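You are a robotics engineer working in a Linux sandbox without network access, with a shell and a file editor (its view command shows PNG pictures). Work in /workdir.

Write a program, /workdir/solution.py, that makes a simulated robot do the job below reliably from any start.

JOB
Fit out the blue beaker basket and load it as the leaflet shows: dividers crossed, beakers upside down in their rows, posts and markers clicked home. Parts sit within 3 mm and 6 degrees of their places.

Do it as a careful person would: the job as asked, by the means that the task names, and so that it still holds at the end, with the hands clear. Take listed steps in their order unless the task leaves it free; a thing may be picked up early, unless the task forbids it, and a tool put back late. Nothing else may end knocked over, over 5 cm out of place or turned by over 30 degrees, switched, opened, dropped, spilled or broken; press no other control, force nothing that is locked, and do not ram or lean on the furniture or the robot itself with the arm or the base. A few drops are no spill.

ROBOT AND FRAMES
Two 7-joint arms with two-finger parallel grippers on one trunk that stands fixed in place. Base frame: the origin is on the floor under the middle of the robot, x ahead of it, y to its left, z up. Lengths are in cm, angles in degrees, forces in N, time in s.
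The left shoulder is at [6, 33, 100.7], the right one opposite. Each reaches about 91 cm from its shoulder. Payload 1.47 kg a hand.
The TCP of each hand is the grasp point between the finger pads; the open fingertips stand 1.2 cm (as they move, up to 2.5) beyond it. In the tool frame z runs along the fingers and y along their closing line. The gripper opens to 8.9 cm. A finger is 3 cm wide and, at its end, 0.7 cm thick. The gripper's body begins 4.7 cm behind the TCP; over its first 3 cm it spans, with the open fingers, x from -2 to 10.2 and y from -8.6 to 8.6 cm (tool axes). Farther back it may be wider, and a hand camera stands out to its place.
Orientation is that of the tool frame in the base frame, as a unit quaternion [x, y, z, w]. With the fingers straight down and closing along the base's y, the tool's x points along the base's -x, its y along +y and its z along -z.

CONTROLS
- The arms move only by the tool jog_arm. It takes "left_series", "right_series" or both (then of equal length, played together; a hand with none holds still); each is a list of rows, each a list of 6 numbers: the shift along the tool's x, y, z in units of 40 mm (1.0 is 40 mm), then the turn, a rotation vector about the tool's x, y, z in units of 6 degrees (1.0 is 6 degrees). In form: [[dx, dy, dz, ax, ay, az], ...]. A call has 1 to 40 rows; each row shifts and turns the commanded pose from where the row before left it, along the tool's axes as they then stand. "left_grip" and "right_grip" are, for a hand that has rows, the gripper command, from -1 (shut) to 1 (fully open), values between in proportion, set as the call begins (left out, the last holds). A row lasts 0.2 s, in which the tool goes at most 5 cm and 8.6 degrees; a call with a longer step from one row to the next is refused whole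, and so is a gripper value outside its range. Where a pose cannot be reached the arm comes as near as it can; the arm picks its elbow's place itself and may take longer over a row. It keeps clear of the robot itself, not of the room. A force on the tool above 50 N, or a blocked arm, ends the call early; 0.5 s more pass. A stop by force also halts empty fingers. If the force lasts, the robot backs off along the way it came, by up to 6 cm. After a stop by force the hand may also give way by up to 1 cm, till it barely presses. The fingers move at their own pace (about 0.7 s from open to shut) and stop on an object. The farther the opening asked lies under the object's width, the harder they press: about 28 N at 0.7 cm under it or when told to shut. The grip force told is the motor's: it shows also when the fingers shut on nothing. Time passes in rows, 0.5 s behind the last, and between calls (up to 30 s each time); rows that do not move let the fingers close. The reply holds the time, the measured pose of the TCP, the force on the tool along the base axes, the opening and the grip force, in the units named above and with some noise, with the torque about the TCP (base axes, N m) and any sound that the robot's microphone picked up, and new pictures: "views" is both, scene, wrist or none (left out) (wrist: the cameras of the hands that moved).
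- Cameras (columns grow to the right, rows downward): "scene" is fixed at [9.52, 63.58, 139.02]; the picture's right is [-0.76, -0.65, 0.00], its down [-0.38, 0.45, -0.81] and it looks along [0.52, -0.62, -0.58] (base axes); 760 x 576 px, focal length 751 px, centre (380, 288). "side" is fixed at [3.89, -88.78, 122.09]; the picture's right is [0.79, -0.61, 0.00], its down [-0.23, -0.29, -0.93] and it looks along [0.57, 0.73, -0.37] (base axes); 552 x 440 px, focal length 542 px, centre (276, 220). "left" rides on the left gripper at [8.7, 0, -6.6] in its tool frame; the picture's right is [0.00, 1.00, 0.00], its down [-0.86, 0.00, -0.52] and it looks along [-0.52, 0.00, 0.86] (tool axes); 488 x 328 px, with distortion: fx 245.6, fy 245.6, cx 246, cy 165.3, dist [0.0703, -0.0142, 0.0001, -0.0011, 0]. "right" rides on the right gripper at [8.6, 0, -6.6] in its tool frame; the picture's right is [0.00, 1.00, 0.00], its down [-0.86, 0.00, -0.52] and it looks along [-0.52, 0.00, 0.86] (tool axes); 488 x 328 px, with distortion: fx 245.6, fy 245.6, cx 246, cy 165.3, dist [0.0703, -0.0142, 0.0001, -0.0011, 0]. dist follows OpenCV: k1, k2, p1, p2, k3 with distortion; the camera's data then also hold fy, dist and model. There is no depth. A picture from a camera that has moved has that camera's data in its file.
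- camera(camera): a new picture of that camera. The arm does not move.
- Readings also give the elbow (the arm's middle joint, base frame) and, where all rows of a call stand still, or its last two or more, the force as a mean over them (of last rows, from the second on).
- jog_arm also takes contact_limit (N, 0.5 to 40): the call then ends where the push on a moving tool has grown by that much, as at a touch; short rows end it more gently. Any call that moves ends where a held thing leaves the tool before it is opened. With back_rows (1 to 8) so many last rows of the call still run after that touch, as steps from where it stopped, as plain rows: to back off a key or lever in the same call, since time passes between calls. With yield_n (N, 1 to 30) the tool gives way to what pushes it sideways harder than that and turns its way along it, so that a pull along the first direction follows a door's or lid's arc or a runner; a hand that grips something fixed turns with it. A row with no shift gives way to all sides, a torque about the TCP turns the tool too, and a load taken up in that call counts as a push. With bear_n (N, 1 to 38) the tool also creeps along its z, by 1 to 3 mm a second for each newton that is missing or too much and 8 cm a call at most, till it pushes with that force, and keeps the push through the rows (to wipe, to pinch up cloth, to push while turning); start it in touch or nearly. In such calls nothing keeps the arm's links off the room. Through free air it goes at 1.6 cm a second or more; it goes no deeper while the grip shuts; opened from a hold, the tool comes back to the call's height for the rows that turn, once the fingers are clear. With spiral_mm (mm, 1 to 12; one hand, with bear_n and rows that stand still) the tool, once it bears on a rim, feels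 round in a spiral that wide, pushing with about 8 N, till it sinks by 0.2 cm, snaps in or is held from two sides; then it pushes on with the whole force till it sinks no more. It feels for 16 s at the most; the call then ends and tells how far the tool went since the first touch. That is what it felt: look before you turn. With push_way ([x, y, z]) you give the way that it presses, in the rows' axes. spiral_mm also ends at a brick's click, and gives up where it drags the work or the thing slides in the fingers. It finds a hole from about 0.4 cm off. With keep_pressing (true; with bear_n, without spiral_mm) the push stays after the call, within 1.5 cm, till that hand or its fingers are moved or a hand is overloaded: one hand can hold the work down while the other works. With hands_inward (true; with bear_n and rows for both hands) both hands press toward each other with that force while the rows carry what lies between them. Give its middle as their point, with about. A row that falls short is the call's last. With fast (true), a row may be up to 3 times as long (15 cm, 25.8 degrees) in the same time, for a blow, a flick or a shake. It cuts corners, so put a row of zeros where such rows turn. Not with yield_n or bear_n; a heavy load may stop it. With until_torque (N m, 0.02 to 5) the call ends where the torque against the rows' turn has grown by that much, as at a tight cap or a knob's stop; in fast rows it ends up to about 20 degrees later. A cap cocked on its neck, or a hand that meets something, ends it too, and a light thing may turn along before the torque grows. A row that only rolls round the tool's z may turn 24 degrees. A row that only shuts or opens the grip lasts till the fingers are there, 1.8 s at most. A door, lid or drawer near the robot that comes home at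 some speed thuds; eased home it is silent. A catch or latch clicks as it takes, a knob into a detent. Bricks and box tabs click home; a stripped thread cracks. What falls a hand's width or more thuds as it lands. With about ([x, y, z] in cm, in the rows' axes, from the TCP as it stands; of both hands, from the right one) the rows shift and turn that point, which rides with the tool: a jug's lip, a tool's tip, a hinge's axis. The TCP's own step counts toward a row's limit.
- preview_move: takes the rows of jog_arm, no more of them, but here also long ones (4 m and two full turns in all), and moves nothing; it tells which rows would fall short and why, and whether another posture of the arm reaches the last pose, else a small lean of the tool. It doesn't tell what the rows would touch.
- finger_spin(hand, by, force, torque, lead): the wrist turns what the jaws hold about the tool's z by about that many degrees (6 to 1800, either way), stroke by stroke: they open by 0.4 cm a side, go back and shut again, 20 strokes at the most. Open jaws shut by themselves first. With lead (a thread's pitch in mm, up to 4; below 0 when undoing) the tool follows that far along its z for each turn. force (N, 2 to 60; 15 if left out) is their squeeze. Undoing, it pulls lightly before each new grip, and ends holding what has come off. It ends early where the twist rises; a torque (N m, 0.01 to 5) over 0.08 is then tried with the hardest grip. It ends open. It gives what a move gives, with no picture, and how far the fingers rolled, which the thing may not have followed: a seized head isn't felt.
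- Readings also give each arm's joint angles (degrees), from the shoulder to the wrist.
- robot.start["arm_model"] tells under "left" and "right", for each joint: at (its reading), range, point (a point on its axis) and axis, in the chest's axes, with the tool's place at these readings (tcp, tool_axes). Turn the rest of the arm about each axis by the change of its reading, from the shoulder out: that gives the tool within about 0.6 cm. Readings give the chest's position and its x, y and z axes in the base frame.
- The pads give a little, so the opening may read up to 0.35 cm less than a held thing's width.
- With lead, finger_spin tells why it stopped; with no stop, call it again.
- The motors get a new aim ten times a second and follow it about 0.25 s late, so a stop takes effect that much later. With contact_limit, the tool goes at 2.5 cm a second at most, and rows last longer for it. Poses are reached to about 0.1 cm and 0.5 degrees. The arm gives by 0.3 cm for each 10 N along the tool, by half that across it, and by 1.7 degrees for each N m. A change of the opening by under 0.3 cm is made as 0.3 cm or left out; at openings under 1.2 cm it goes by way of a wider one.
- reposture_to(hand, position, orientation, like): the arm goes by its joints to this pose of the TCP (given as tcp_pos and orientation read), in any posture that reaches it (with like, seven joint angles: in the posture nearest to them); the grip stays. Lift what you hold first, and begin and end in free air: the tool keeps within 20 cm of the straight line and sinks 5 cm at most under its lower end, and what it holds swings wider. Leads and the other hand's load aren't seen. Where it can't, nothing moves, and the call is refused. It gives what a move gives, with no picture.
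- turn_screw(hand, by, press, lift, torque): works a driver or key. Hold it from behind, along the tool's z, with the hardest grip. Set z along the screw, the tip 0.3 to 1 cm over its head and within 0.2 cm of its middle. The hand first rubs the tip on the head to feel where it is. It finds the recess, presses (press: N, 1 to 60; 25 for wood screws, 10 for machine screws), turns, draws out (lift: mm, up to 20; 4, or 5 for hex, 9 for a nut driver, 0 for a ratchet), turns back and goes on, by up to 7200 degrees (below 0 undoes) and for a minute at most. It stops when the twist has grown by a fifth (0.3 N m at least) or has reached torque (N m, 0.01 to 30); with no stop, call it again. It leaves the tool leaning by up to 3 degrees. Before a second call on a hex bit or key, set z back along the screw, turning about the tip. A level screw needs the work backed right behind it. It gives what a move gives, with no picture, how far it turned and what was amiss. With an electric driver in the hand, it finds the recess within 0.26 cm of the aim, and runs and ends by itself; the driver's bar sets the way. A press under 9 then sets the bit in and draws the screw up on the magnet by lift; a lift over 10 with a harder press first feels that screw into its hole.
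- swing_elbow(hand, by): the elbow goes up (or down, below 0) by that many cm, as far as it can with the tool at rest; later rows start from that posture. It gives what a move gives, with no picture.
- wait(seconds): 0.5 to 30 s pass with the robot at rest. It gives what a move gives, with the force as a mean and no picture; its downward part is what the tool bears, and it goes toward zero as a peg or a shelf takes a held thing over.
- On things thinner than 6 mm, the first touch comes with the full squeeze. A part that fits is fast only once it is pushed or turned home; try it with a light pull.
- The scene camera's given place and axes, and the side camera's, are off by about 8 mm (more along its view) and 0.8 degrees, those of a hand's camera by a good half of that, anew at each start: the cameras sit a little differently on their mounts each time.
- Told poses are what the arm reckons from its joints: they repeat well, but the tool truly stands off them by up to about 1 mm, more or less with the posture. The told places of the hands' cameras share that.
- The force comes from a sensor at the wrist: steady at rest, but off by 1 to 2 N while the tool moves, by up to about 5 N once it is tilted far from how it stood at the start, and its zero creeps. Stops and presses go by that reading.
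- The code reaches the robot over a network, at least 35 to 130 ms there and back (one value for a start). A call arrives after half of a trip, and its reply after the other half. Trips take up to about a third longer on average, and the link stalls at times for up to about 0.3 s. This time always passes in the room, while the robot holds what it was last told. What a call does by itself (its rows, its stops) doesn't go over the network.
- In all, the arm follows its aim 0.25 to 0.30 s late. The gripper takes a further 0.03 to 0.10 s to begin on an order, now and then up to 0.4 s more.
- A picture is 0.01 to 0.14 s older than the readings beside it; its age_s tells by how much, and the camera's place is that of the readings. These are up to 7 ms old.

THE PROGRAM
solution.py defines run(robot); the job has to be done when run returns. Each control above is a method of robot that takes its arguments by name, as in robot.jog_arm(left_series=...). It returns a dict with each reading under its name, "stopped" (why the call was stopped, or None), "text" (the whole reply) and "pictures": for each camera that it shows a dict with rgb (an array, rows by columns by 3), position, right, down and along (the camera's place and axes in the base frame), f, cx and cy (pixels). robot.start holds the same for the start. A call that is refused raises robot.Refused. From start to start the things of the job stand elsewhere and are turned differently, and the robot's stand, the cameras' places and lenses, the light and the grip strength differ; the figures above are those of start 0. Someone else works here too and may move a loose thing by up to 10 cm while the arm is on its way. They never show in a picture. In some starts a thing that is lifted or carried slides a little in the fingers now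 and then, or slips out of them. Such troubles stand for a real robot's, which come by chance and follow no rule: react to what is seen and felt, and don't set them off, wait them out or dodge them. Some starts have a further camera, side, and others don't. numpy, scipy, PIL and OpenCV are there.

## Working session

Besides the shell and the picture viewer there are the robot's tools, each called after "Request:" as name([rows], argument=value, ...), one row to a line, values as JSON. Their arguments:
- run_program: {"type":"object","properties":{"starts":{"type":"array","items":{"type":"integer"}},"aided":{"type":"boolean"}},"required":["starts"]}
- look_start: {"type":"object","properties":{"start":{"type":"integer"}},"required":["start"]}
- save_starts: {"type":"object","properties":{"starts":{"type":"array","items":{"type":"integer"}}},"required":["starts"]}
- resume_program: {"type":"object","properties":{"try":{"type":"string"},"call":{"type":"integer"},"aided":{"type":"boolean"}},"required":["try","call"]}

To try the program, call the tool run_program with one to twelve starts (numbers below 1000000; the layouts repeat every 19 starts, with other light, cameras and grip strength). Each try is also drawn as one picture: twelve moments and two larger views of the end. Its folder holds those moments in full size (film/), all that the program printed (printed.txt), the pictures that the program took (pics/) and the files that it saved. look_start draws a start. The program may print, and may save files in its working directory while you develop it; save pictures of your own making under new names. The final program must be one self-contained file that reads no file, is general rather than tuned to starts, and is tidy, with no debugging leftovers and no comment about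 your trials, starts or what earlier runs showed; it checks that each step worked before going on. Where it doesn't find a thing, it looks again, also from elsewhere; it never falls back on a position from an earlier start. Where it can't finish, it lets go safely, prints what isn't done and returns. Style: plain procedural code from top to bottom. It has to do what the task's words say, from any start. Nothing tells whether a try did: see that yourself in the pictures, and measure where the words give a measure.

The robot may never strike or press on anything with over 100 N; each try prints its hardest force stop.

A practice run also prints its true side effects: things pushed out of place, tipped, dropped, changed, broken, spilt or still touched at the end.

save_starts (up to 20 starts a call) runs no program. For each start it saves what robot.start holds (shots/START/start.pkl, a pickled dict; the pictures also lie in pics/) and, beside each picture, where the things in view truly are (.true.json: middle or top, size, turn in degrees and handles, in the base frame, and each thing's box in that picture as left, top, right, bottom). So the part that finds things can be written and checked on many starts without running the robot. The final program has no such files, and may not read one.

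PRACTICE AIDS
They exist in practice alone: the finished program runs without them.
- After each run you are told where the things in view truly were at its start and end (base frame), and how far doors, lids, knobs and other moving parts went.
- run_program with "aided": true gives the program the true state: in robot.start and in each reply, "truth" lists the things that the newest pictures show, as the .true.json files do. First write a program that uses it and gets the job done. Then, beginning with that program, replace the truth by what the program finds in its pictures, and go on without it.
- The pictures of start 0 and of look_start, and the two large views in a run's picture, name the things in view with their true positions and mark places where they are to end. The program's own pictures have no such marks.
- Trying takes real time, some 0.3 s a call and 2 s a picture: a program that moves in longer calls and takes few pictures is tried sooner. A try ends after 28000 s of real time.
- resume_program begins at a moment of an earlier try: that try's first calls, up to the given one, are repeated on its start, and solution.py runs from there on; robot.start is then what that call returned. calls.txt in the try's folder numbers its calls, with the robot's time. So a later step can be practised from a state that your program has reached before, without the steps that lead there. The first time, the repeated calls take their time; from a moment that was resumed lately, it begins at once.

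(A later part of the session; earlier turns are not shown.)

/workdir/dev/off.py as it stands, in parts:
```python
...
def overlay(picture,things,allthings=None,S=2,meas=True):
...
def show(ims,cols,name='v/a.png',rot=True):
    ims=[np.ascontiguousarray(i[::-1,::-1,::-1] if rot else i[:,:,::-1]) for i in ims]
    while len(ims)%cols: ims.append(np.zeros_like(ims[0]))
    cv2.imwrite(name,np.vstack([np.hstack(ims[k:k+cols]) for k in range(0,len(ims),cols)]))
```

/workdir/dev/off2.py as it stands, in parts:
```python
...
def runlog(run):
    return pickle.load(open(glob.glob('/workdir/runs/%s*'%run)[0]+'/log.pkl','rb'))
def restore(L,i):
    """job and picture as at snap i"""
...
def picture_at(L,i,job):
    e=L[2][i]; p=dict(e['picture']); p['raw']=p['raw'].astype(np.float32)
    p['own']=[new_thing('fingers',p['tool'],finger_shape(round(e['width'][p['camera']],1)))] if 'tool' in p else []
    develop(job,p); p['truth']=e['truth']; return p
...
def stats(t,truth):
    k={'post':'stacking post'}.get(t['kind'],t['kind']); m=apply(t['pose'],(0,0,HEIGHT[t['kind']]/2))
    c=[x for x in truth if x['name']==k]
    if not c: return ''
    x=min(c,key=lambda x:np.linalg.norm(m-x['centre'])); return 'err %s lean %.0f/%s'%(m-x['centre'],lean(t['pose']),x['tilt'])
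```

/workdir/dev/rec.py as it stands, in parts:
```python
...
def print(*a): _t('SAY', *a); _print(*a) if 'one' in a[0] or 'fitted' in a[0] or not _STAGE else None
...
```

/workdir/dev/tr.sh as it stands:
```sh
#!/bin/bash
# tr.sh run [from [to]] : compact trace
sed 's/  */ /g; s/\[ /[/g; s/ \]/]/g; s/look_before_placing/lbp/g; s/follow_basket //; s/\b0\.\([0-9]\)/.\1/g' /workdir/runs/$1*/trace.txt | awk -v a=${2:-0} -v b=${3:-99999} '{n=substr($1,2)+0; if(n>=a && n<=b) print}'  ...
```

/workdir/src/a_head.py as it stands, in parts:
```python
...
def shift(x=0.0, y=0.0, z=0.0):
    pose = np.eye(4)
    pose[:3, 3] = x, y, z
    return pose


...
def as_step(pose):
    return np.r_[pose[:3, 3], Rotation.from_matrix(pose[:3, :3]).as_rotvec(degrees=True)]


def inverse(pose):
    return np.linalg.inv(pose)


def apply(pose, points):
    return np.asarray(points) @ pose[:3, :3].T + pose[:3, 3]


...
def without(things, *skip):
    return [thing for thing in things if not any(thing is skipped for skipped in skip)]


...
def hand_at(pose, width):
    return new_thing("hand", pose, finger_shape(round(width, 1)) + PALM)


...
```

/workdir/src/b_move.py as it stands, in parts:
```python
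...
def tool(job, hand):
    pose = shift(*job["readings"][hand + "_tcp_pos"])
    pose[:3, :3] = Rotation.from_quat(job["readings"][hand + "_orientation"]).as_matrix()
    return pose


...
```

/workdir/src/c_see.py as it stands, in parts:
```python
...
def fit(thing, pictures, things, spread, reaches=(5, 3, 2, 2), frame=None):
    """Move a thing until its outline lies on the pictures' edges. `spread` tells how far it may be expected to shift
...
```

```bash
cd /workdir; dev/tr.sh 010_start35 60 292 | grep -v "known\|pic \|rim " | cut -c1-170 | head -130
```

```text
[61 104s] fit measure_in_hand white divider q .75 [-.18 -.03 -.01 .26 .03 .09] T [-.07 -.18 .09] tilt 1/0
[62 105s] glide lead r 4 err [-.07 .06 .02] F [-.4 -.3 -.2] w .29
[63 107s] glide lead r 4 err [.03 .06 .04] F [-.5 -.1 -.4] w .29
[64 108s] glide lead r 4 err [-.04 .01 .07] F [-.2 -1.9 0.] w .29
[65 110s] glide lead r 4 err [.05 .07 .01] F [-.4 -.3 0.] w .29
[66 113s] glide lead r 7 err [-.03 .04 .02] F [-.2 -.3 -.1] w .29
[67 115s] glide lead r 5 STOP err [.05 .07 .57] F [-.1 -.2 .6] w .29
[67 115s] SEAT True off [.05 .17 .07] F [-.1 -.2 .6] []
[69 118s] done put None
[69 118s] TAKE white divider right tilt 0->0 yaw -107->-90 w .3 cost 1.1(.0) from [44.7 -45.9 77.4] to [48. -10.1 74.5]
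[76 124s] fit take white divider q .91 [.26 -.23 0. 0. 0. .17] T [-.02 -.1 .09] tilt 0/0
[78 129s] grip r .29 24.8
[84 136s] fit basket q .84 [.04 .31 0. 0. 0. .24] T [-.09 -.04 -.04] tilt 0/0
[87 137s] fit measure_in_hand white divider q .79 [-.3 -.01 -.05 .09 .27 -.05] T [-.02 -.38 .06] tilt 0/0
[88 139s] glide lead r 4 err [.04 -.02 -.08] F [0. -.4 -.2] w .29
[89 140s] glide lead r 4 err [-.03 -.03 -.01] F [-.3 -.2 -.1] w .29
[90 142s] glide lead r 4 err [-.03 -.06 -.05] F [-.4 -.1 -.1] w .29
[91 143s] glide lead r 4 STOP err [.06 -.19 .37] F [-.3 -1.6 1.1] w .29
[91 143s] SEAT False off [.08 -.2 3.69] F [-.3 -1.6 1.1] []
[94 144s] fit basket q .84 [.01 .05 0. 0. 0. .08] T [-.07 -.09 -.04] tilt 0/0
[97 146s] fit measure_in_hand white divider q .81 [-0. -0. -.03 .2 -.08 .02] T [-.1 -.43 .13] tilt 0/1
[98 147s] glide lead r 4 err [-.04 -.02 -.01] F [-.3 -.1 -.1] w .29
[99 149s] glide lead r 4 err [.01 -.02 .01] F [-.3 -.2 .1] w .29
[100 150s] glide lead r 4 err [-.02 .03 -.04] F [-.3 -.1 -.1] w .29
[101 152s] glide lead r 4 STOP err [-0. -.17 .41] F [-.7 -.4 .3] w .29
[101 152s] SEAT False off [-.01 -.18 3.73] F [-.7 -.4 .3] []
[104 153s] fit basket q .85 [.01 .01 0. 0. 0. .05] T [-.07 -.08 -.04] tilt 0/0
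[107 154s] fit measure_in_hand white divider q .83 [-.07 .01 .05 .13 -.07 .08] T [-.09 -.43 .1] tilt 1/1
[108 156s] glide lead r 4 err [-.07 -.04 .02] F [-.5 -.1 0.] w .29
[109 158s] glide lead r 4 err [-.05 -.02 .04] F [-1.4 .3 .4] w .29
[110 159s] glide lead r 4 err [-.06 -.03 .02] F [-1.7 .1 -.2] w .31
[111 160s] glide lead r 4 STOP err [-.09 -.21 .39] F [-.4 -.2 .1] w .29
[111 160s] SEAT False off [.03 -.24 3.71] F [-.4 -.2 .1] []
[114 162s] fit basket q .86 [.03 .07 0. 0. 0. .07] T [-.13 -.01 -.04] tilt 0/0
[117 163s] fit measure_in_hand white divider q .85 [.06 -.03 .08 .02 .55 -.19] T [-.03 -.46 -.01] tilt 1/0
[118 165s] glide lead r 4 err [.07 -0. .05] F [-.3 -.3 -.2] w .29
[119 166s] glide lead r 4 err [.07 .01 .04] F [-.2 -.1 .1] w .29
[120 168s] glide lead r 4 err [.09 -.02 -.01] F [-.3 -.2 -.1] w .29
[121 169s] glide lead r 4 STOP err [.04 -.19 .39] F [-.5 -.3 -.2] w .29
[121 169s] SEAT False off [-.07 -.22 3.7] F [-.5 -.3 -.2] []
[133 189s] pics put [24, 25]
[133 189s] fit basket q .75 [.07 .13 0. 0. 0. -.06] T [-.06 .02 -.04] tilt 0/0
[133 189s] fit basket q .76 [0. 0. 0. 0. 0. -0.] T [-.06 .02 -.04] tilt 0/0
[138 200s] fit measure_in_hand white divider q .00 [-0. 0. 0. -0. 0. 0.] T [-.38 -.12 .73] tilt 1/0
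[138 200s] fit measure_in_hand white divider q .00 [-0. 0. -0. -0. 0. -0.] T [-1.87 -1.09 2.88] tilt 1/45
[141 225s] glide lead r 4 err [-.18 .12 -.07] F [-.4 -.5 .1] w .29
[142 226s] glide lead r 4 STOP err [-.18 .14 .34] F [-.8 -.2 .4] w .29
[142 226s] SEAT False off [-.21 .28 4.29] F [-.8 -.2 .4] []
[145 228s] fit basket q .85 [-.02 -.08 0. 0. 0. .1] T [-.08 -.07 -.04] tilt 0/0
[148 229s] fit measure_in_hand white divider q .86 [.05 .03 .55 .03 -.58 .25] T [-.05 -.31 .13] tilt 1/1
[149 230s] glide lead r 4 err [-.02 -.04 .03] F [-.4 -.1 0.] w .29
[150 232s] glide lead r 4 err [-.02 -.06 .01] F [-1.7 -.3 .1] w .31
[151 233s] glide lead r 4 err [.04 -.03 .07] F [-1.7 .1 -.1] w .31
[152 235s] glide lead r 4 STOP err [.09 -.27 .33] F [-.4 -.2 -.1] w .29
[152 235s] SEAT False off [.09 -.26 3.64] F [-.4 -.2 -.1] []
[152 235s] TROUBLE put not seated
[152 235s] SAY white divider: not seated
[156 241s] glide <genexpr> r err [.03 .09 .44] F [-.6 -.3 -.2] w .29
[158 243s] glide lead r 3 STOP err [.06 .01 3.03] F [-.7 -.4 .1] w .29
[160 246s] FORGET recover white divider [44.7 -45.8 79.2]
[174 272s] pics look_around [29, 30, 31]
[174 272s] upright white divider 1
[174 272s] fallen white divider pics [29, 30, 31] near [44.7 -45.8 79.2] 22
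[174 272s] .58 [44.8 -45.6 79.2] [0. -0. 1.] T [-.14 .04 .14] tilt 0/0
[174 272s] .58 [44.8 -45.6 79.2] [0. -0. 1.] T [-.14 .04 .14] tilt 0/0
[174 272s] .58 [44.8 -45.6 79.2] [0. 0. 1.] T [-.13 .05 .14] tilt 0/0
[185 296s] pics look_around [32, 33, 34]
[185 296s] fallen white divider pics [32, 33, 34, 29, 30, 31] near [44.8 -45.6 79.2] 15.4
[185 296s] .60 [44.8 -45.5 79.2] [0. 0. 1.] T [-.13 .07 .14] tilt 0/0
[185 296s] .60 [44.8 -45.5 79.2] [0. 0. 1.] T [-.13 .07 .14] tilt 0/0
[185 296s] .60 [44.8 -45.5 79.2] [0. 0. 1.] T [-.13 .07 .14] tilt 0/0
[185 296s] openings 11.18 [0. 0. 1.]
[185 296s] openings -1.96 [-0. -0. -1.]
[185 296s] TAKE white divider right tilt 0->0 yaw -107->-89 w .3 cost .5(.0) from [44.8 -45.5 79.2] to [48.2 -9.6 74.5]
[190 306s] fit take white divider q .87 [.07 -0. 0. .07 .02 .05] T [-.06 .07 .14] tilt 0/0
[192 312s] grip r .29 25.4
[198 318s] fit basket q .81 [.13 .07 0. 0. 0. .11] T [-.06 -.1 -.04] tilt 0/0
[201 322s] fit measure_in_hand white divider q .81 [-.45 -0. .16 .18 .26 -.04] T [-.05 -.4 .09] tilt 0/0
[202 324s] glide lead r 4 err [.07 -0. -.17] F [-.5 -.3 0.] w .29
[203 325s] glide lead r 4 err [.04 .01 -.09] F [-.5 -.1 .1] w .29
[204 327s] glide lead r 4 err [.06 -.04 -.18] F [-.7 -.3 -.2] w .29
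[205 328s] glide lead r 4 STOP err [.11 -.18 .39] F [-1.3 -1. .7] w .29
[205 328s] SEAT False off [.1 -.14 3.7] F [-1.3 -1. .7] []
[208 330s] fit basket q .82 [.02 -.21 0. 0. 0. .23] T [-.04 -.11 -.04] tilt 0/0
[211 331s] fit measure_in_hand white divider q .79 [.28 -.01 -.03 .05 .5 .03] T [.01 -.08 .15] tilt 1/0
[212 333s] glide lead r 4 err [-.05 .04 -.05] F [-.5 -.4 -.1] w .29
[213 334s] glide lead r 4 err [-.1 .02 -.01] F [-.4 -.5 -.1] w .29
[214 336s] glide lead r 4 err [-.07 .02 -.03] F [-.5 1.6 .4] w .29
[215 337s] glide lead r 4 err [-.05 -.05 -.03] F [-.3 -.4 -.1] w .29
[216 340s] glide lead r 7 err [-.06 -.04 -.04] F [-.7 -1. .2] w .29
[217 342s] glide lead r 5 STOP err [-.02 -.02 .69] F [-.4 -.8 .9] w .29
[217 342s] SEAT True off [-.02 -.12 .19] F [-.4 -.8 .9] []
[219 344s] done put None
[219 344s] TAKE yellow divider right tilt 0->0 yaw -107->1 w .3 cost .6(.0) from [41.2 -44.8 77.4] to [52.4 -13.7 74.5]
[226 350s] fit take yellow divider q .90 [.07 -.02 0. 0. 0. .14] T [-.01 .11 .07] tilt 0/0
[228 356s] grip r .29 24.8
[232 361s] ! jog_arm {'stopped': 'the held thing left the tool', 'heard': 'thud'}
[232 361s] glide <genexpr> r STOP err [-7.51 -20.84 -.01] F [-.5 -.8 .2] w .0
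[232 361s] travel carry right ng left the tool; the commanded pose is now the measured one [52.36 -13.71 84.93]
[232 361s] TROUBLE put lost
[232 361s] SAY yellow divider: lost
[234 363s] FORGET recover yellow divider [44.9 -34.6 90.4]
[247 389s] pics look_around [41, 42, 43]
[247 389s] upright yellow divider 1
[247 389s] fallen yellow divider pics [41, 42, 43] near [44.9 -34.6 90.4] 22
[247 389s] .91 [35.9 -39.6 74.8] [-.9 -.43 -.08] T [-.2 .07 .12] tilt 93/94
[247 389s] .91 [35.9 -39.6 74.8] [-.9 -.43 -.07] T [-.2 .07 .12] tilt 93/94
[247 389s] .91 [35.9 -39.6 74.8] [-.9 -.43 -.08] T [-.2 .07 .12] tilt 93/94
[258 415s] pics look_around [44, 45, 46]
[258 415s] fallen yellow divider pics [44, 45, 46, 41, 42, 43] near [35.9 -39.6 74.8] 15.4
[258 415s] .91 [35.9 -39.6 74.8] [-.9 -.43 -.06] T [-.17 .08 .13] tilt 93/94
[258 415s] .91 [35.9 -39.6 74.8] [-.9 -.43 -.07] T [-.17 .08 .13] tilt 93/94
[258 415s] .91 [35.9 -39.6 74.8] [-.9 -.43 -.07] T [-.17 .08 .13] tilt 93/94
[258 415s] openings 23.32 [-.9 -.43 -.06]
[258 415s] openings -7.38 [.9 .43 .06]
[258 415s] TAKE yellow divider left tilt 4->4 yaw 116->116 w 5.4 cost 3.0(1.3) from [35.9 -39.6 74.8] to relay
[263 433s] glide <genexpr> l err [-.16 .16 -.42] F [.7 -.4 -.6] w 6.67
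[265 434s] fit take yellow divider q .88 [.21 .01 -.04 -.94 .39 -.1] T [.04 .09 .1] tilt 93/93
[267 440s] grip l 5.45 28.2
[268 442s] PASS False (np.float64(.0), array([9.97, -1.58, 2.7]), array([-0. , 0. , 3.75]))
[276 452s] fit measure_in_hand yellow divider q .87 [-.11 .03 .28 -.3 -.85 .32] T [-.17 .02 -.15] tilt 45/45
[278 457s] grip r .29 24.9
[282 464s] done hand_over None
[285 466s] fit basket q .76 [-.06 -.11 0. 0. 0. .09] T [-.1 -.02 -.04] tilt 0/0
[288 470s] fit measure_in_hand yellow divider q .86 [.1 .03 -.15 .13 1.06 .08] T [-.02 -.05 -.07] tilt 1/1
[289 475s] glide lead r 7 err [.07 .06 .04] F [-.9 -2. .1] w .31
[290 478s] glide lead r 5 STOP err [.11 .05 .5] F [-.4 -.9 .2] w .29
[290 478s] SEAT True off [.15 .05 .01] F [-.4 -.9 .2] ['thud']
[292 480s] done put None
[292 480s] TAKE yellow divider right tilt 0->0 yaw 73->-179 w .3 cost .6(.0) from [48.8 -47.1 77.3] to [52.2 -5.8 74.5]
```

```bash
cd /workdir; cat dev/off2.py; grep " pic " runs/010_start35/trace.txt | sed -n 1,12p
```

```text
exec(open('dev/off.py').read())
def runlog(run):
    return pickle.load(open(glob.glob('/workdir/runs/%s*'%run)[0]+'/log.pkl','rb'))
def restore(L,i):
    """job and picture as at snap i"""
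    s,l,sn=L; e=sn[i]
    job={'readings':dict(s),'held':{h:None for h in HANDS},'balance':e['balance'],'mount':e['mount'],'heard':'','places':places(),'failed':[],'stances':{},'last seen':{},'chance':np.random.default_rng(0)}
    for n,k,r in l[:e['n']]: job['readings'].update(r)
    job['shoulder']={h:np.array(s["chest position"]) + s["arm_model"][h]["point"][1] for h in HANDS}
    job['aim']={h:tool(job,h) for h in HANDS}
    job['things']=[]
    for kind,pose,held,placed,*views in e['things']:
        t=new_thing(kind,pose); job['things'].append(t)
        if views and views[0] is not None: t['views']=[picture_at(L,k,job) for k in views[0]]
        if kind=='basket': job['basket']=t; job['level']=pose[2,3]; job['centre']=pose[:3,3]
        if kind=='table': job['table']=t
        if placed: min([p for p in job['places'] if p['kind']==kind],key=lambda p:np.linalg.norm(goal_of(job,p)[:3,3]-pose[:3,3]))['thing']=t
        if held:
            h=min(HANDS,key=lambda h:np.linalg.norm(tool(job,h)[:3,3]-pose[:3,3])); job['held'][h]=t; t['in hand']=inverse(tool(job,h))@pose
    return job,picture_at(L,i,job)
def picture_at(L,i,job):
    e=L[2][i]; p=dict(e['picture']); p['raw']=p['raw'].astype(np.float32)
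    p['own']=[new_thing('fingers',p['tool'],finger_shape(round(e['width'][p['camera']],1)))] if 'tool' in p else []
    develop(job,p); p['truth']=e['truth']; return p
def at_call(L,n): return next(i for i,e in enumerate(L[2]) if e['n']>=n)
def stats(t,truth):
    k={'post':'stacking post'}.get(t['kind'],t['kind']); m=apply(t['pose'],(0,0,HEIGHT[t['kind']]/2))
    c=[x for x in truth if x['name']==k]
    if not c: return ''
    x=min(c,key=lambda x:np.linalg.norm(m-x['centre'])); return 'err %s lean %.0f/%s'%(m-x['centre'],lean(t['pose']),x['tilt'])
[50 90s]   pic 11 right take
[58 103s]   pic 12 right put
[61 104s]   pic 13 left watch
[76 124s]   pic 14 right take
[84 136s]   pic 15 right put
[87 137s]   pic 16 left watch
[94 144s]   pic 17 right put
[97 146s]   pic 18 left watch
[104 153s]   pic 19 right put
[107 154s]   pic 20 left watch
[114 162s]   pic 21 right put
[117 163s]   pic 22 left watch
```

```bash
cd /workdir; cat dev/off.py; cat > dev/w1.py <<'E'
exec(open('dev/off2.py').read())
L=runlog('010_start35')
job,p=restore(L,17); q=picture_at(L,18,job)
t=job['held']['right']
q['own'].append(hand_at(tool(job,'right'),0.3))
b=dict(job['basket']); print(fit(b,[q],without(job['things'],job['basket']),(0.2,)*6), as_step(inverse(job['basket']['pose'])@b['pose']))
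q['pose']=job['basket']['pose']@inverse(b['pose'])@q['pose']
print(stats(t,p['truth']))
for pics in ([p],[q],[p,q]):
    for dy in (0,0.2,0.4,0.6):
        u=dict(t); u['pose']=shift(0,dy)@t['pose']
        m=fit(u,pics,without(job['things'],t),(0.3,0.03,0.5,0.3,1.5,0.3),(3,2,2),tool(job,'right')@shift(z=1.2))
        print(len(pics),pics[0]['camera'],dy,round(m,2),stats(u,p['truth']))
show([overlay(x,[t],job['things'],2) for x in (p,q)],1) if 0 else None
E
python dev/w1.py
```

```text
import sys,glob,pickle,time,os
os.chdir('/workdir')
for f in sorted(x[:-3] for x in os.listdir('src') if x.endswith('.py')): exec(compile(open(f'src/{f}.py').read(),f'src/{f}.py','exec'))
np.set_printoptions(suppress=True,linewidth=200,precision=2)
RUNS=sorted(glob.glob('runs/00[56]_*'))
def load(d):
    s,l=pickle.load(open(d+'/log.pkl','rb'))
    job={'readings':dict(s),'things':[],'held':{h:None for h in HANDS},'balance':{},'heard':'','start':s}
    job['mount']={h:inverse(tool(job,h))@told_pose(s['pictures'][h]) for h in HANDS}
    job['shoulder']={h:np.array(s["chest position"]) + s["arm_model"][h]["point"][1] for h in HANDS}
    job['first']=[new_picture(job,c,p) for c,p in s['pictures'].items()]
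    pics=[]
    for n,k,r in l:
        job['readings'].update(r)
        for c,p in (r.get('pictures') or {}).items():
            pics.append(new_picture(job,c,p)); pics[-1]['truth']=r.get('truth')
    return job,pics,s['truth']
def true_things(truth):
    out=[]
    for t in truth:
        k={'beaker basket':'basket','stacking post':'post'}.get(t['name'],t['name'])
        p=shift(t['centre'][0],t['centre'][1],t['foot_top_z'][0])@turn('z',t['yaw']+(90 if k=='basket' else 0))
        if k=='basket': p=p@shift(.35)
        out.append(new_thing(k,p))
    return out
def px(picture,X):
    flat=flatten(apply(inverse(picture['pose']),X)); k1,k2,p1,p2,k3=picture['dist']; x,y=flat.T; r=x*x+y*y; g=1+r*(k1+r*(k2+r*k3))
    return np.c_[x*g+2*p1*x*y+p2*(r+2*x*x),y*g+p1*(r+2*y*y)+2*p2*x*y]*picture['focal']+picture['centre']
def overlay(picture,things,allthings=None,S=2,meas=True):
    im=cv2.resize(np.clip(picture['rgb'],0,255).astype(np.uint8),None,fx=S,fy=S,interpolation=cv2.INTER_CUBIC)
    for t in things:
        if t['kind']=='wall': continue
        if t['kind']=='fingers':
            P=outline(t,{**picture,'own':[]},[])[0]; g=np.ones(len(P)); off=0*g
        else: P,N,off,g=measure(t,picture,allthings or things,2)
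        for (u,v),o,q in zip((px(picture,P)+.5)*S-.5,off,g):
            cv2.circle(im,(int(round(u)),int(round(v))),0 if S<3 else 1,(0,255,0) if q>.25 and abs(o)<1 else (255,255,0) if q>.25 else (255,0,255),-1)
    return im
def show(ims,cols,name='v/a.png',rot=True):
    ims=[np.ascontiguousarray(i[::-1,::-1,::-1] if rot else i[:,:,::-1]) for i in ims]
    while len(ims)%cols: ims.append(np.zeros_like(ims[0]))
    cv2.imwrite(name,np.vstack([np.hstack(ims[k:k+cols]) for k in range(0,len(ims),cols)]))
0.8355429207517446 [-0.01  0.19 -0.05  0.18 -0.02 -0.06]
err [-0.1  -0.41  0.05] lean 0/0
1 right 0 0.68 err [-0.09 -0.41  0.15] lean 0/0
1 right 0.2 0.68 err [-0.09 -0.21  0.14] lean 0/0
1 right 0.4 0.65 err [-0.09 -0.01  0.15] lean 0/0
1 right 0.6 0.68 err [-0.09  0.19  0.14] lean 0/0
1 left 0 0.78 err [-0.1  -0.45  0.03] lean 0/0
1 left 0.2 0.77 err [-0.1  -0.43  0.05] lean 0/0
1 left 0.4 0.77 err [-0.1  -0.4   0.06] lean 0/0
1 left 0.6 0.77 err [-0.1  -0.38  0.08] lean 0/0
2 right 0 0.81 err [-0.09 -0.46  0.02] lean 0/0
2 right 0.2 0.81 err [-0.09 -0.45  0.03] lean 0/0
2 right 0.4 0.81 err [-0.09 -0.46  0.01] lean 0/0
2 right 0.6 0.81 err [-0.09 -0.45  0.01] lean 0/0
```

```bash
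cd /workdir; cat >> dev/w1.py <<'E'
a=overlay(q,[t],job['things'],3); b=overlay(q,[],job['things'],3)
P=px(q,apply(t['pose'],[(12,0,2.7),(-12,0,2.7)])); print(P)
crops=[]
for u,v in P.astype(int):
    for im in (a,b):
        im=np.pad(im,((150,150),(150,150),(0,0))); crops.append(cv2.resize(im[v*3:v*3+300,u*3:u*3+300],None,fx=1.2,fy=1.2))
show(crops,4); im=cv2.imread('v/a.png'); cv2.imwrite('v/a.png',np.vstack([cv2.resize(b[::-1,::-1,::-1],(1440,968))[:700],im]))
E
python dev/w1.py | tail -2
```

```text
[[198.15 194.07]
 [260.81  82.75]]
```

View /workdir/v/a.png

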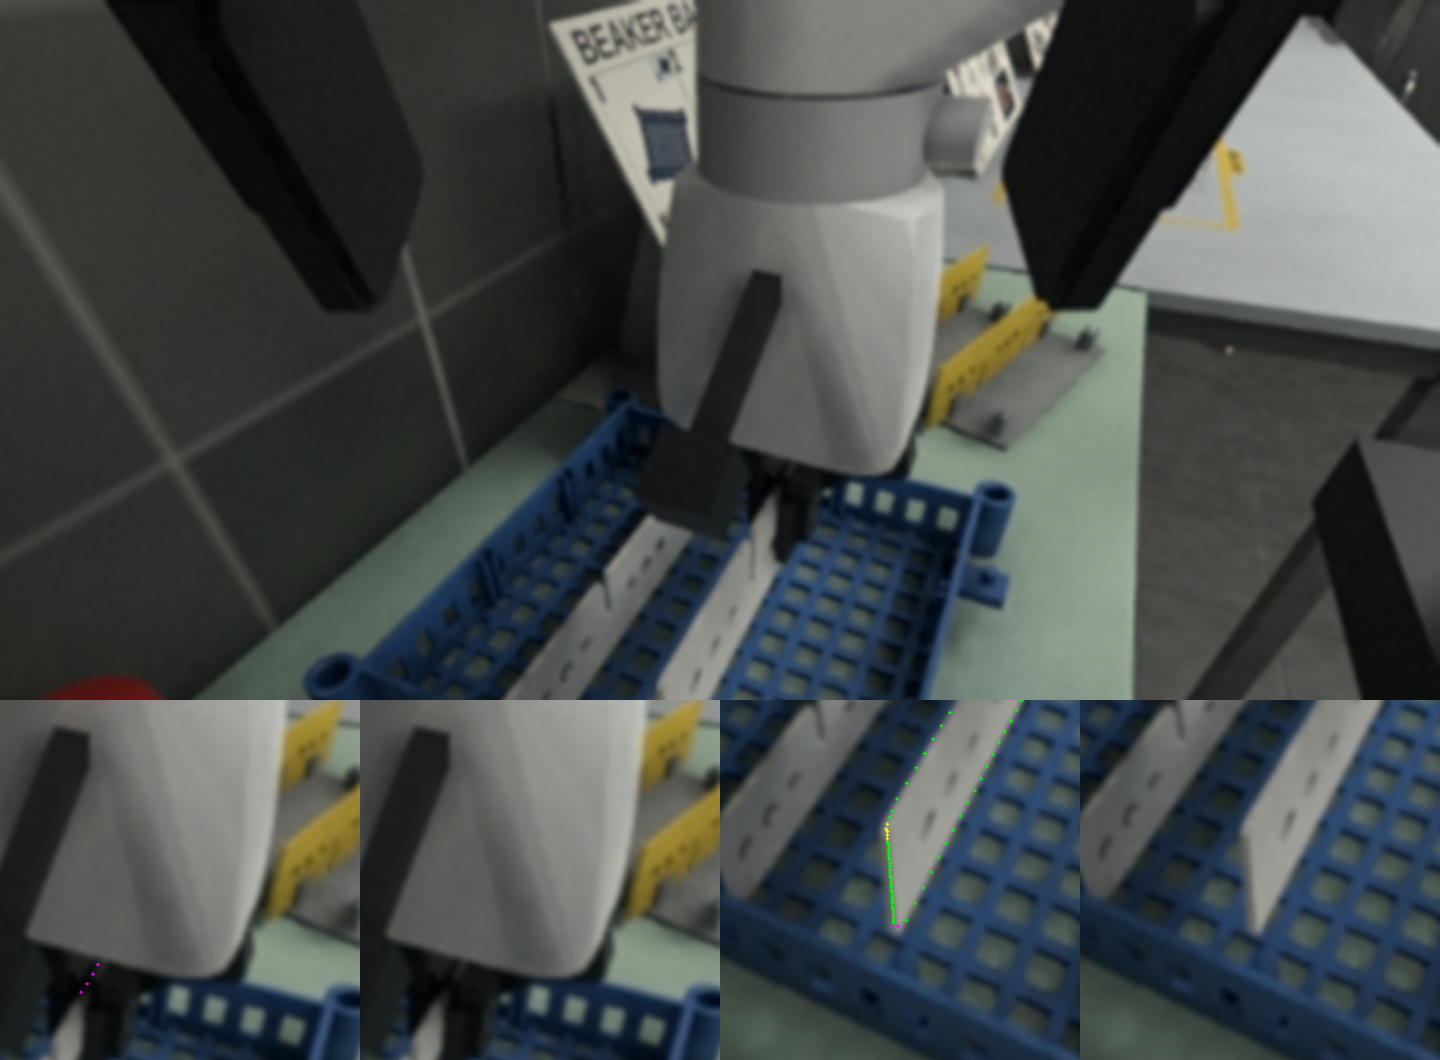

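```bash
cd /workdir; dev/tr.sh 010_start35 400 470 | grep -v "pic \|glide lead" | cut -c1-150 | head -42; echo; dev/tr.sh 010_start35 590 660 | grep -v "pic \|glide lead\|known" | cut -c1-150 | head -30;  echo; dev/tr.sh 010_start37 400 412 | cut -c1-150;  dev/tr.sh 010_start37 484 530 | grep -v "known\|glide lead" | cut -c1-150
```

```text
[401 656s] grip l 5.04 27.4
[404 660s] ! jog_arm {'heard': 'thud'}
[405 660s] ! jog_arm {'stopped': 'the held thing left the tool'}
[405 660s] glide <genexpr> l STOP err [5.25 37.75 -.08] F [.4 -.2 -.3] w .29
[405 660s] travel carry left ng left the tool; the commanded pose is now the measured one [52.26 -9.82 89.24]
[405 660s] TROUBLE put lost
[405 660s] SAY white beaker: lost
[407 663s] FORGET recover white beaker [57.5 27.9 88.6]
[418 684s] pics look_around [68, 69, 70]
[418 684s] known white beaker q .79 b .92 [66.8 28.1 78.6] T [-.01 .07 -.05] tilt 180/180
[418 684s] known steel beaker q .55 b .97 [57.6 11. 78.2] T [-0. .03 -.02] tilt 180/180
[418 684s] known steel beaker q .69 b .99 [66.8 19.6 78.2] T [.02 .06 -.02] tilt 180/180
[418 684s] known steel beaker q .61 b .99 [48.3 19.6 78.2] T [-.1 .13 -.04] tilt 180/180
[418 684s] known post q .83 b .89 [37.6 17. 79.1] 
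[418 684s] known post q .82 b .92 [37.6 25.4 79.1] T [-.09 .13 -.04] tilt 0/0
[418 684s] known post q .76 b .90 [37.6 21.2 79.] 
[418 684s] known post q .87 b .93 [37.6 29.6 79.1] T [-.07 .13 -.04] tilt 0/0
[418 684s] known green marker q .80 b .84 [33.4 10.6 75.2] 
[418 684s] upright white beaker 1 [56.1 26.5 74.4]
[418 684s] TAKE white beaker left tilt 0->0 yaw 120->81 w 5.0 cost .8(.0) from [56.1 26.5 78.6] to [52.3 -9.8 74.5]
[422 688s] fit take white beaker q .69 [-.04 .01 0. 0. 0. -0.] T [-.1 .12 -.07] tilt 180/180
[424 694s] grip l 4.99 27.7
[430 701s] fit basket q .67 [.06 .15 0. 0. 0. -.14] T [-.03 .02 -.04] tilt 0/0
[430 701s] fit measure_in_hand white beaker q .54 [.02 -0. -.06 .04 -.05 -0.] T [-.01 -.01 .07] tilt 180/180
[432 706s] SEAT True off [-.02 .01 .13] F [.5 -.1 -.3] ['thud', 'thud']
[435 709s] fit basket q .72 [.02 .03 0. 0. 0. .22] T [-.01 .05 -.04] tilt 0/0
[435 709s] fit finish white beaker q .54 [-.03 .09 0. 0. 0. 0.] T [-.04 .21 -.09] tilt 180/180
[435 709s] done put None
[435 709s] TAKE white beaker left tilt 9->9 yaw 120->41 w 5.0 cost 1.0(.0) from [66.8 28.1 78.6] to [52.2 -1.6 74.5]
[440 715s] fit take white beaker q .62 [-.07 .04 0. 0. 0. -0.] T [-.08 .11 -.05] tilt 180/180
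[442 721s] grip l 4.97 27.6
[448 729s] fit basket q .71 [-.08 -.1 0. 0. 0. -.27] T [-.09 -.04 -.04] tilt 0/0
[448 729s] fit measure_in_hand white beaker q .76 [.03 -.02 .07 .29 -.08 .05] T [-0. -.01 .05] tilt 179/180
[450 734s] SEAT True off [.01 .05 .11] F [.3 -.1 .5] ['thud', 'thud']
[453 736s] fit basket q .73 [.07 .09 0. 0. 0. .14] T [-.02 .05 -.04] tilt 0/0
[453 736s] fit finish white beaker q .62 [.03 .03 0. 0. 0. 0.] T [.06 .09 -.09] tilt 180/180
[453 736s] done put None
[453 736s] TAKE steel beaker left tilt 4->4 yaw 70->41 w 4.9 cost 1.7(.9) from [57.6 11. 78.2] to [44.4 -17.8 74.5]
[458 742s] fit take steel beaker q .87 [-.01 .16 0. 0. 0. 0.] T [-.01 .19 -.02] tilt 180/180
[460 748s] grip l 4.92 27.6
[466 756s] fit basket q .84 [.04 -0. 0. 0. 0. .04] T [.02 .04 -.04] tilt 0/0
[466 756s] fit measure_in_hand steel beaker q .70 [.07 0. -.08 -.02 .22 0.] T [0. .09 .06] tilt 180/180

[590 972s] grip l 1.87 27.4
[594 977s] ! jog_arm {'stopped': 'the held thing left the tool'}
[594 977s] glide <genexpr> l STOP err [-.13 3.61 -.08] F [.1 .2 -.1] w .0
[594 977s] travel carry left ng left the tool; the commanded pose is now the measured one [39.46 3.44 87.71]
[594 977s] TROUBLE put lost
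[594 977s] SAY post: lost
[596 980s] FORGET recover post [39.4 7.1 84.4]
[613 1017s] pics look_around [93, 94, 95, 96]
[613 1017s] upright post 1 [39.1 11.9 74.6]
[613 1017s] TAKE red beaker right tilt 0->0 yaw -51->-50 w 5.0 cost .1(.0) from [61. -18. 79.2] to [60.8 -17.6 74.5]
[619 1027s] fit take red beaker q .76 [-.14 .21 0. 0. 0. -0.] T [.04 -.04 -.09] tilt 180/180
[621 1034s] grip r 4.85 28.0
[627 1038s] fit basket q .44 [-.1 -.05 0. 0. 0. -.09] T [-.03 -.05 -.04] tilt 0/0
[627 1038s] fit measure_in_hand red beaker q .88 [-.02 -.01 -.03 .14 .36 -0.] T [-.07 -.11 -.05] tilt 180/179
[633 1049s] SEAT True off [-.01 -.06 .06] F [-.2 -1.7 -.6] ['snap']
[636 1051s] fit basket q .44 [-.04 -.01 0. 0. 0. .02] T [-.07 -.06 -.04] tilt 0/0
[636 1051s] fit finish red beaker q .77 [-.07 .07 0. 0. 0. 0.] T [-.05 -.03 -.09] tilt 180/180
[636 1051s] done put None
[636 1051s] TAKE post left tilt 0->0 yaw 140->130 w 1.9 cost .1(.0) from [39.1 11.9 79.1] to [39.4 3.4 76.]
[642 1060s] fit take post q .89 [-.05 .09 0. 0. 0. 0.] T [.03 .08 -.04] tilt 0/0
[644 1066s] grip l 1.87 28.2
[649 1070s] fit basket q .71 [.12 .11 0. 0. 0. -.02] T [.04 .05 -.04] tilt 0/0
[649 1070s] fit measure_in_hand post q .79 [.05 .01 -.13 -.1 .59 -0.] T [.06 .05 .06] tilt 1/1
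[650 1073s] SEAT False off [.02 -.09 2.36] F [.2 .2 -.4] []
[653 1074s] fit basket q .70 [.01 -.03 0. 0. 0. .01] T [.05 .02 -.04] tilt 0/0
[653 1074s] fit measure_in_hand post q .80 [-.02 -.01 .01 .04 .2 0.] T [.03 .03 .08] tilt 1/0
[655 1079s] glide click_home l err [.05 -.1 .36] F [-3. 2.5 9.9] w 1.87
[656 1081s] ! jog_arm {'heard': 'snap'}
[656 1081s] glide click_home l err [.08 -.14 .72] F [-5.5 5.8 18.1] w 1.87
[656 1081s] SEAT True off [.05 -.1 .12] F [-5.5 5.8 18.1] ['snap']

[400 630s] pic 61 right take
[400 630s] fit take post q .78 [.09 .01 0. 0. 0. 0.] 
[402 636s] grip r 1.88 28.6
[408 644s] pic 62 right put
[408 644s] fit basket q .70 [-.04 .07 0. 0. 0. .09] T [-.12 .1 -.02] tilt 0/0
[408 644s] fit measure_in_hand post q .34 [-.01 .01 -0. -.03 -.31 -.01] 
[408 644s] fit measure_in_hand post q .11 [-.12 0. -.3 .01 .09 0.] 
[409 647s] glide lead r 10 err [.03 -.05 0.] F [.1 -.8 .6] w 1.88
[410 648s] glide click_home r err [.07 -.05 .36] F [-1.3 -.6 6.4] w 1.88
[411 650s] glide click_home r err [.12 -.04 .8] F [-5.1 -.5 14.2] w 1.88
[412 651s] ! jog_arm {'heard': 'snap'}
[412 651s] glide click_home r err [.09 -.03 1.13] F [-7.5 .3 22.] w 1.88
[412 651s] SEAT True off [.09 -.01 .08] F [-7.5 .3 22.] ['snap']
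[484 757s] done put None
[484 757s] TAKE orange marker right tilt 5->5 yaw 180->180 w 2.0 cost 2.4(.5) from [23.3 31.3 75.] to [27.2 -11.3 77.]
[490 767s] pic 72 right take
[490 767s] fit take orange marker q .73 [-.12 .09 0. 0. 0. -0.] 
[491 769s] ! jog_arm {'right hand out of reach, approached as far as the arm can': 'row 6 (row 6: the arm would meet the other arm; short by .3 cm and
[491 769s] glide take r 4 STOP err [.02 .07 4.6] F [.2 -1. 1.1] w 3.16
[492 770s] TROUBLE take the fingers met something
[492 770s] SAY orange marker: the fingers met something
[492 770s] FORGET recover orange marker [23.2 31.4 75.]
[504 802s] pics look_around [73, 74, 75]
[504 802s] upright orange marker 1 [23.3 31.3 73.7]
[504 802s] TAKE steel beaker right tilt 9->10 yaw 140->140 w 4.9 cost 1.7(.9) from [33.1 3.9 78.3] to [33.2 3.7 74.5]
[510 812s] pic 76 right take
[510 812s] fit take steel beaker q .74 [.05 -.04 0. 0. 0. 0.] T [-.02 .11 -.02] tilt 180/180
[512 818s] grip r 4.87 27.6
[518 823s] pic 77 right put
[518 823s] fit basket q .50 [.04 .09 0. 0. 0. -.18] T [-.06 .03 -.02] tilt 0/0
[518 823s] fit measure_in_hand steel beaker q .79 [.01 -0. -.01 .1 .06 .02] T [-.03 .03 -.01] tilt 180/180
[524 834s] SEAT True off [.12 -.11 .07] F [.2 -1.1 1.5] ['snap']
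[527 837s] pic 78 right finish
[527 837s] fit basket q .51 [-.03 -.02 0. 0. 0. -.04] T [-.08 .01 -.02] tilt 0/0
[527 837s] fit finish steel beaker q .74 [-.02 .03 0. 0. 0. 0.] T [-.01 .08 -.02] tilt 180/180
[527 837s] done put None
[527 837s] TAKE orange marker right tilt 0->0 yaw 150->119 w 2.0 cost 3.1(1.9) from [23.3 31.3 74.9] to [27.2 -11.2 77.]
```

```bash
cd /workdir; for s in 30 35 37; do dev/tr.sh 010_start$s | grep -A1 "fallen .* pics" | grep -v "^--" | paste - - | awk -F'\t' '{n=split($1,a,","); sub(/pics.*near/,"n=" n,$1); sub(/^\[[0-9]+ [0-9]+s\]/,"",$2); print $1,$2}' | awk '{m=0; for(i=1;i<=NF;i++) if ($i ~ /^\.[0-9][0-9]$/ && $(i+1) ~ /^\[/) {m=$i; break}; if (m>0.24) print}' | cut -c1-170 | head -34; done; grep -h known runs/010_start{19,35,37}/trace.txt | awk '{for(i=1;i<=NF;i++) if($i=="q") print $(i+1)*$(i+3), $4,$5}' | sort -n | head -12
```

```text
[422 727s] fallen post n=3 [52.9 26.8 78.6] 22  .74 [54.8 27.8 76.9] [.89 .13 -.43] 
[433 754s] fallen post n=6 [54.8 27.8 76.9] 11.0  .78 [54.7 27.8 76.8] [.89 .13 -.44] 
[433 754s] fallen steel beaker n=3 [59.1 8. 78.3] 22  .32 [66.1 11.9 81.8] [-.52 .53 .67] T [7.22 1.47 3.49] tilt 180/132
[449 794s] fallen steel beaker n=7 [66.1 11.9 81.8] 9.6  .54 [66.8 10.7 79.3] [-0. 0. 1.] T [7.91 .27 .99] tilt 180/180
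[449 794s] fallen white beaker n=3 [66.9 8.1 78.8] 22  .29 [61.5 .6 78.] [-.13 .95 .3] T [-5.57 -1.98 -.79] tilt 180/107
[465 833s] fallen red beaker n=3 [75. 8.1 79.2] 22  .58 [74.4 10.9 81.5] [.15 .13 -.98] T [-.41 -.19 2.24] tilt 180/12
[481 878s] fallen red beaker n=6 [74.4 10.9 81.5] 11.5  .67 [74.8 11. 79.3] [0. 0. 1.] T [-.04 -.11 .01] tilt 180/180
[514 935s] fallen white beaker n=12 [66.9 8.1 78.8] 200  .28 [63.1 -51.9 77.2] [-.2 -.4 -.89] T [-4.42 -46.54 -1.57] tilt 180/27
[575 1087s] fallen steel beaker n=4 [64. 20.3 80.2] 22  .63 [64.1 20.8 79.5] [-.01 .19 .98] T [5.25 10.4 1.23] tilt 180/169
[591 1127s] fallen steel beaker n=7 [64.1 20.8 79.5] 9.6  .56 [64.1 20.8 79.6] [-.01 .19 .98] T [5.22 10.38 1.29] tilt 180/169
[637 1230s] fallen white beaker n=6 [68. -29.5 77.8] 10.5  .25 [66.1 -36.1 76.8] [.21 .98 .02] T [-1.37 -30.71 -1.97] tilt 180/91
[729 1440s] fallen white beaker n=4 [66.9 8.1 78.8] 22  .31 [59.3 2.3 77.9] [.01 -.01 1.] T [-7.8 -.34 -.86] tilt 180/180
[743 1469s] fallen white beaker n=7 [59.3 2.3 77.9] 10.5  .26 [59.3 2.2 77.9] [.01 -.01 1.] T [-7.78 -.36 -.85] tilt 180/179
[789 1553s] fallen white beaker n=13 [66.9 8.1 78.8] 200  .26 [61.9 -48.1 79.6] [-.32 .88 .35] T [-5.65 -42.75 .84] tilt 180/110
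[800 1589s] fallen white beaker n=5 [61.9 -48.1 79.6] 10.5  .26 [62.4 -48.2 76.9] [-.39 -.92 .03] T [-5.07 -42.82 -1.86] tilt 180/92
[944 1912s] fallen white beaker n=13 [66.9 8.1 78.8] 200  .34 [61.6 -50.6 77.6] [-.14 .87 .47] T [-5.86 -45.16 -1.25] tilt 180/118
[955 1948s] fallen white beaker n=5 [61.6 -50.6 77.6] 10.5  .27 [62.5 -47.8 76.7] [.21 .98 .05] T [-5. -42.42 -2.11] tilt 180/93
[1049 2126s] fallen white beaker n=13 [66.9 8.1 78.8] 200  .25 [67.9 -29.6 78.] [-.38 -.92 -.03] T [.41 -24.23 -.82] tilt 180/88
[1108 2281s] fallen white beaker n=7 [73.1 -14.2 77.5] 10.5  .25 [74.6 -14.4 79.8] [.35 -.17 .92] T [7.14 -8.97 .97] tilt 180/157
[1141 2341s] fallen white beaker n=13 [66.9 8.1 78.8] 200  .28 [61.5 -47.2 79.8] [-.21 .75 .63] T [-5.97 -41.84 .98] tilt 180/129
[1152 2373s] fallen white beaker n=6 [61.5 -47.2 79.8] 10.5  .25 [62.3 -48.1 77.7] [-.37 -.93 -.06] T [-5.2 -42.66 -1.07] tilt 180/87
[1279 2630s] fallen steel beaker n=13 [64.4 20.7 79.4] 200  .28 [65.4 -47.3 77.3] [-.04 .4 .92] T [.06 -36.36 -1.04] tilt 180/156
[1302 2697s] fallen steel beaker n=6 [80.1 -15.8 76.8] 9.6  .25 [79.6 -16.4 76.9] [-.82 .57 .09] T [14.28 -5.46 -1.44] tilt 180/95
[1389 2850s] fallen steel beaker n=13 [64.4 20.7 79.4] 200  .31 [64.5 -49.4 77.5] [-.06 .93 .37] T [-.79 -38.46 -.75] tilt 180/112
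[1482 3062s] fallen steel beaker n=13 [64.4 20.7 79.4] 200  .33 [80.2 -16.2 75.7] [-.94 .05 -.35] T [14.92 -5.34 -2.58] tilt 180/70
[1495 3104s] fallen steel beaker n=6 [80.2 -16.2 75.7] 9.6  .26 [81.6 -16.1 77.8] [-.67 .16 .72] T [16.31 -5.22 -.47] tilt 180/136
[1544 3198s] fallen steel beaker n=13 [64.4 20.7 79.4] 200  .32 [81.2 -15.8 77.8] [-.64 .25 .73] T [15.93 -4.91 -.54] tilt 180/137
[1622 3379s] fallen steel beaker n=13 [64.4 20.7 79.4] 200  .28 [64.7 -46.4 78.3] [-.42 .43 .8] T [-.63 -35.51 -.02] tilt 180/143
[1633 3412s] fallen steel beaker n=6 [64.7 -46.4 78.3] 9.6  .31 [66.2 -45.7 77.5] [-.15 .39 .91] T [.86 -34.83 -.82] tilt 180/155
[1652 3450s] fallen steel beaker n=3 [66.2 -45.6 77.5] 22  .28 [66. -46. 77.4] [-.22 .17 .96] T [.73 -35.14 -.94] tilt 180/164
[1663 3473s] fallen steel beaker n=6 [66. -46. 77.4] 9.6  .25 [66.3 -47.9 77.5] [-.27 -.13 .95] T [.98 -37.05 -.77] tilt 180/163
[1695 3523s] fallen steel beaker n=12 [66.2 -45.6 77.5] 200  .26 [65.7 -47.4 76.9] [-.22 .87 .44] T [.44 -36.48 -1.43] tilt 180/116
[1706 3558s] fallen steel beaker n=6 [65.7 -47.4 76.9] 9.6  .26 [66.5 -46.6 77.3] [-.23 .27 .93] T [1.23 -35.74 -1.05] tilt 180/159
[1718 3584s] fallen steel beaker n=6 [80.1 -15.4 78.3] 9.6  .28 [79.8 -15.7 78.7] [-.66 .24 .72] T [14.45 -4.82 .37] tilt 180/136
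[174 272s] fallen white divider n=3 [44.7 -45.8 79.2] 22  .58 [44.8 -45.6 79.2] [0. -0. 1.] T [-.14 .04 .14] tilt 0/0
[185 296s] fallen white divider n=6 [44.8 -45.6 79.2] 15.4  .60 [44.8 -45.5 79.2] [0. 0. 1.] T [-.13 .07 .14] tilt 0/0
[247 389s] fallen yellow divider n=3 [44.9 -34.6 90.4] 22  .91 [35.9 -39.6 74.8] [-.9 -.43 -.08] T [-.2 .07 .12] tilt 93/94
[258 415s] fallen yellow divider n=6 [35.9 -39.6 74.8] 15.4  .91 [35.9 -39.6 74.8] [-.9 -.43 -.06] T [-.17 .08 .13] tilt 93/94
0.4756 white beaker
0.5335 steel beaker
0.553 white beaker
0.5616 white beaker
0.568 white beaker
0.602 steel beaker
0.602 white beaker
0.6039 steel beaker
0.6048 steel beaker
0.608 steel beaker
0.6132 steel beaker
0.615 white beaker
```

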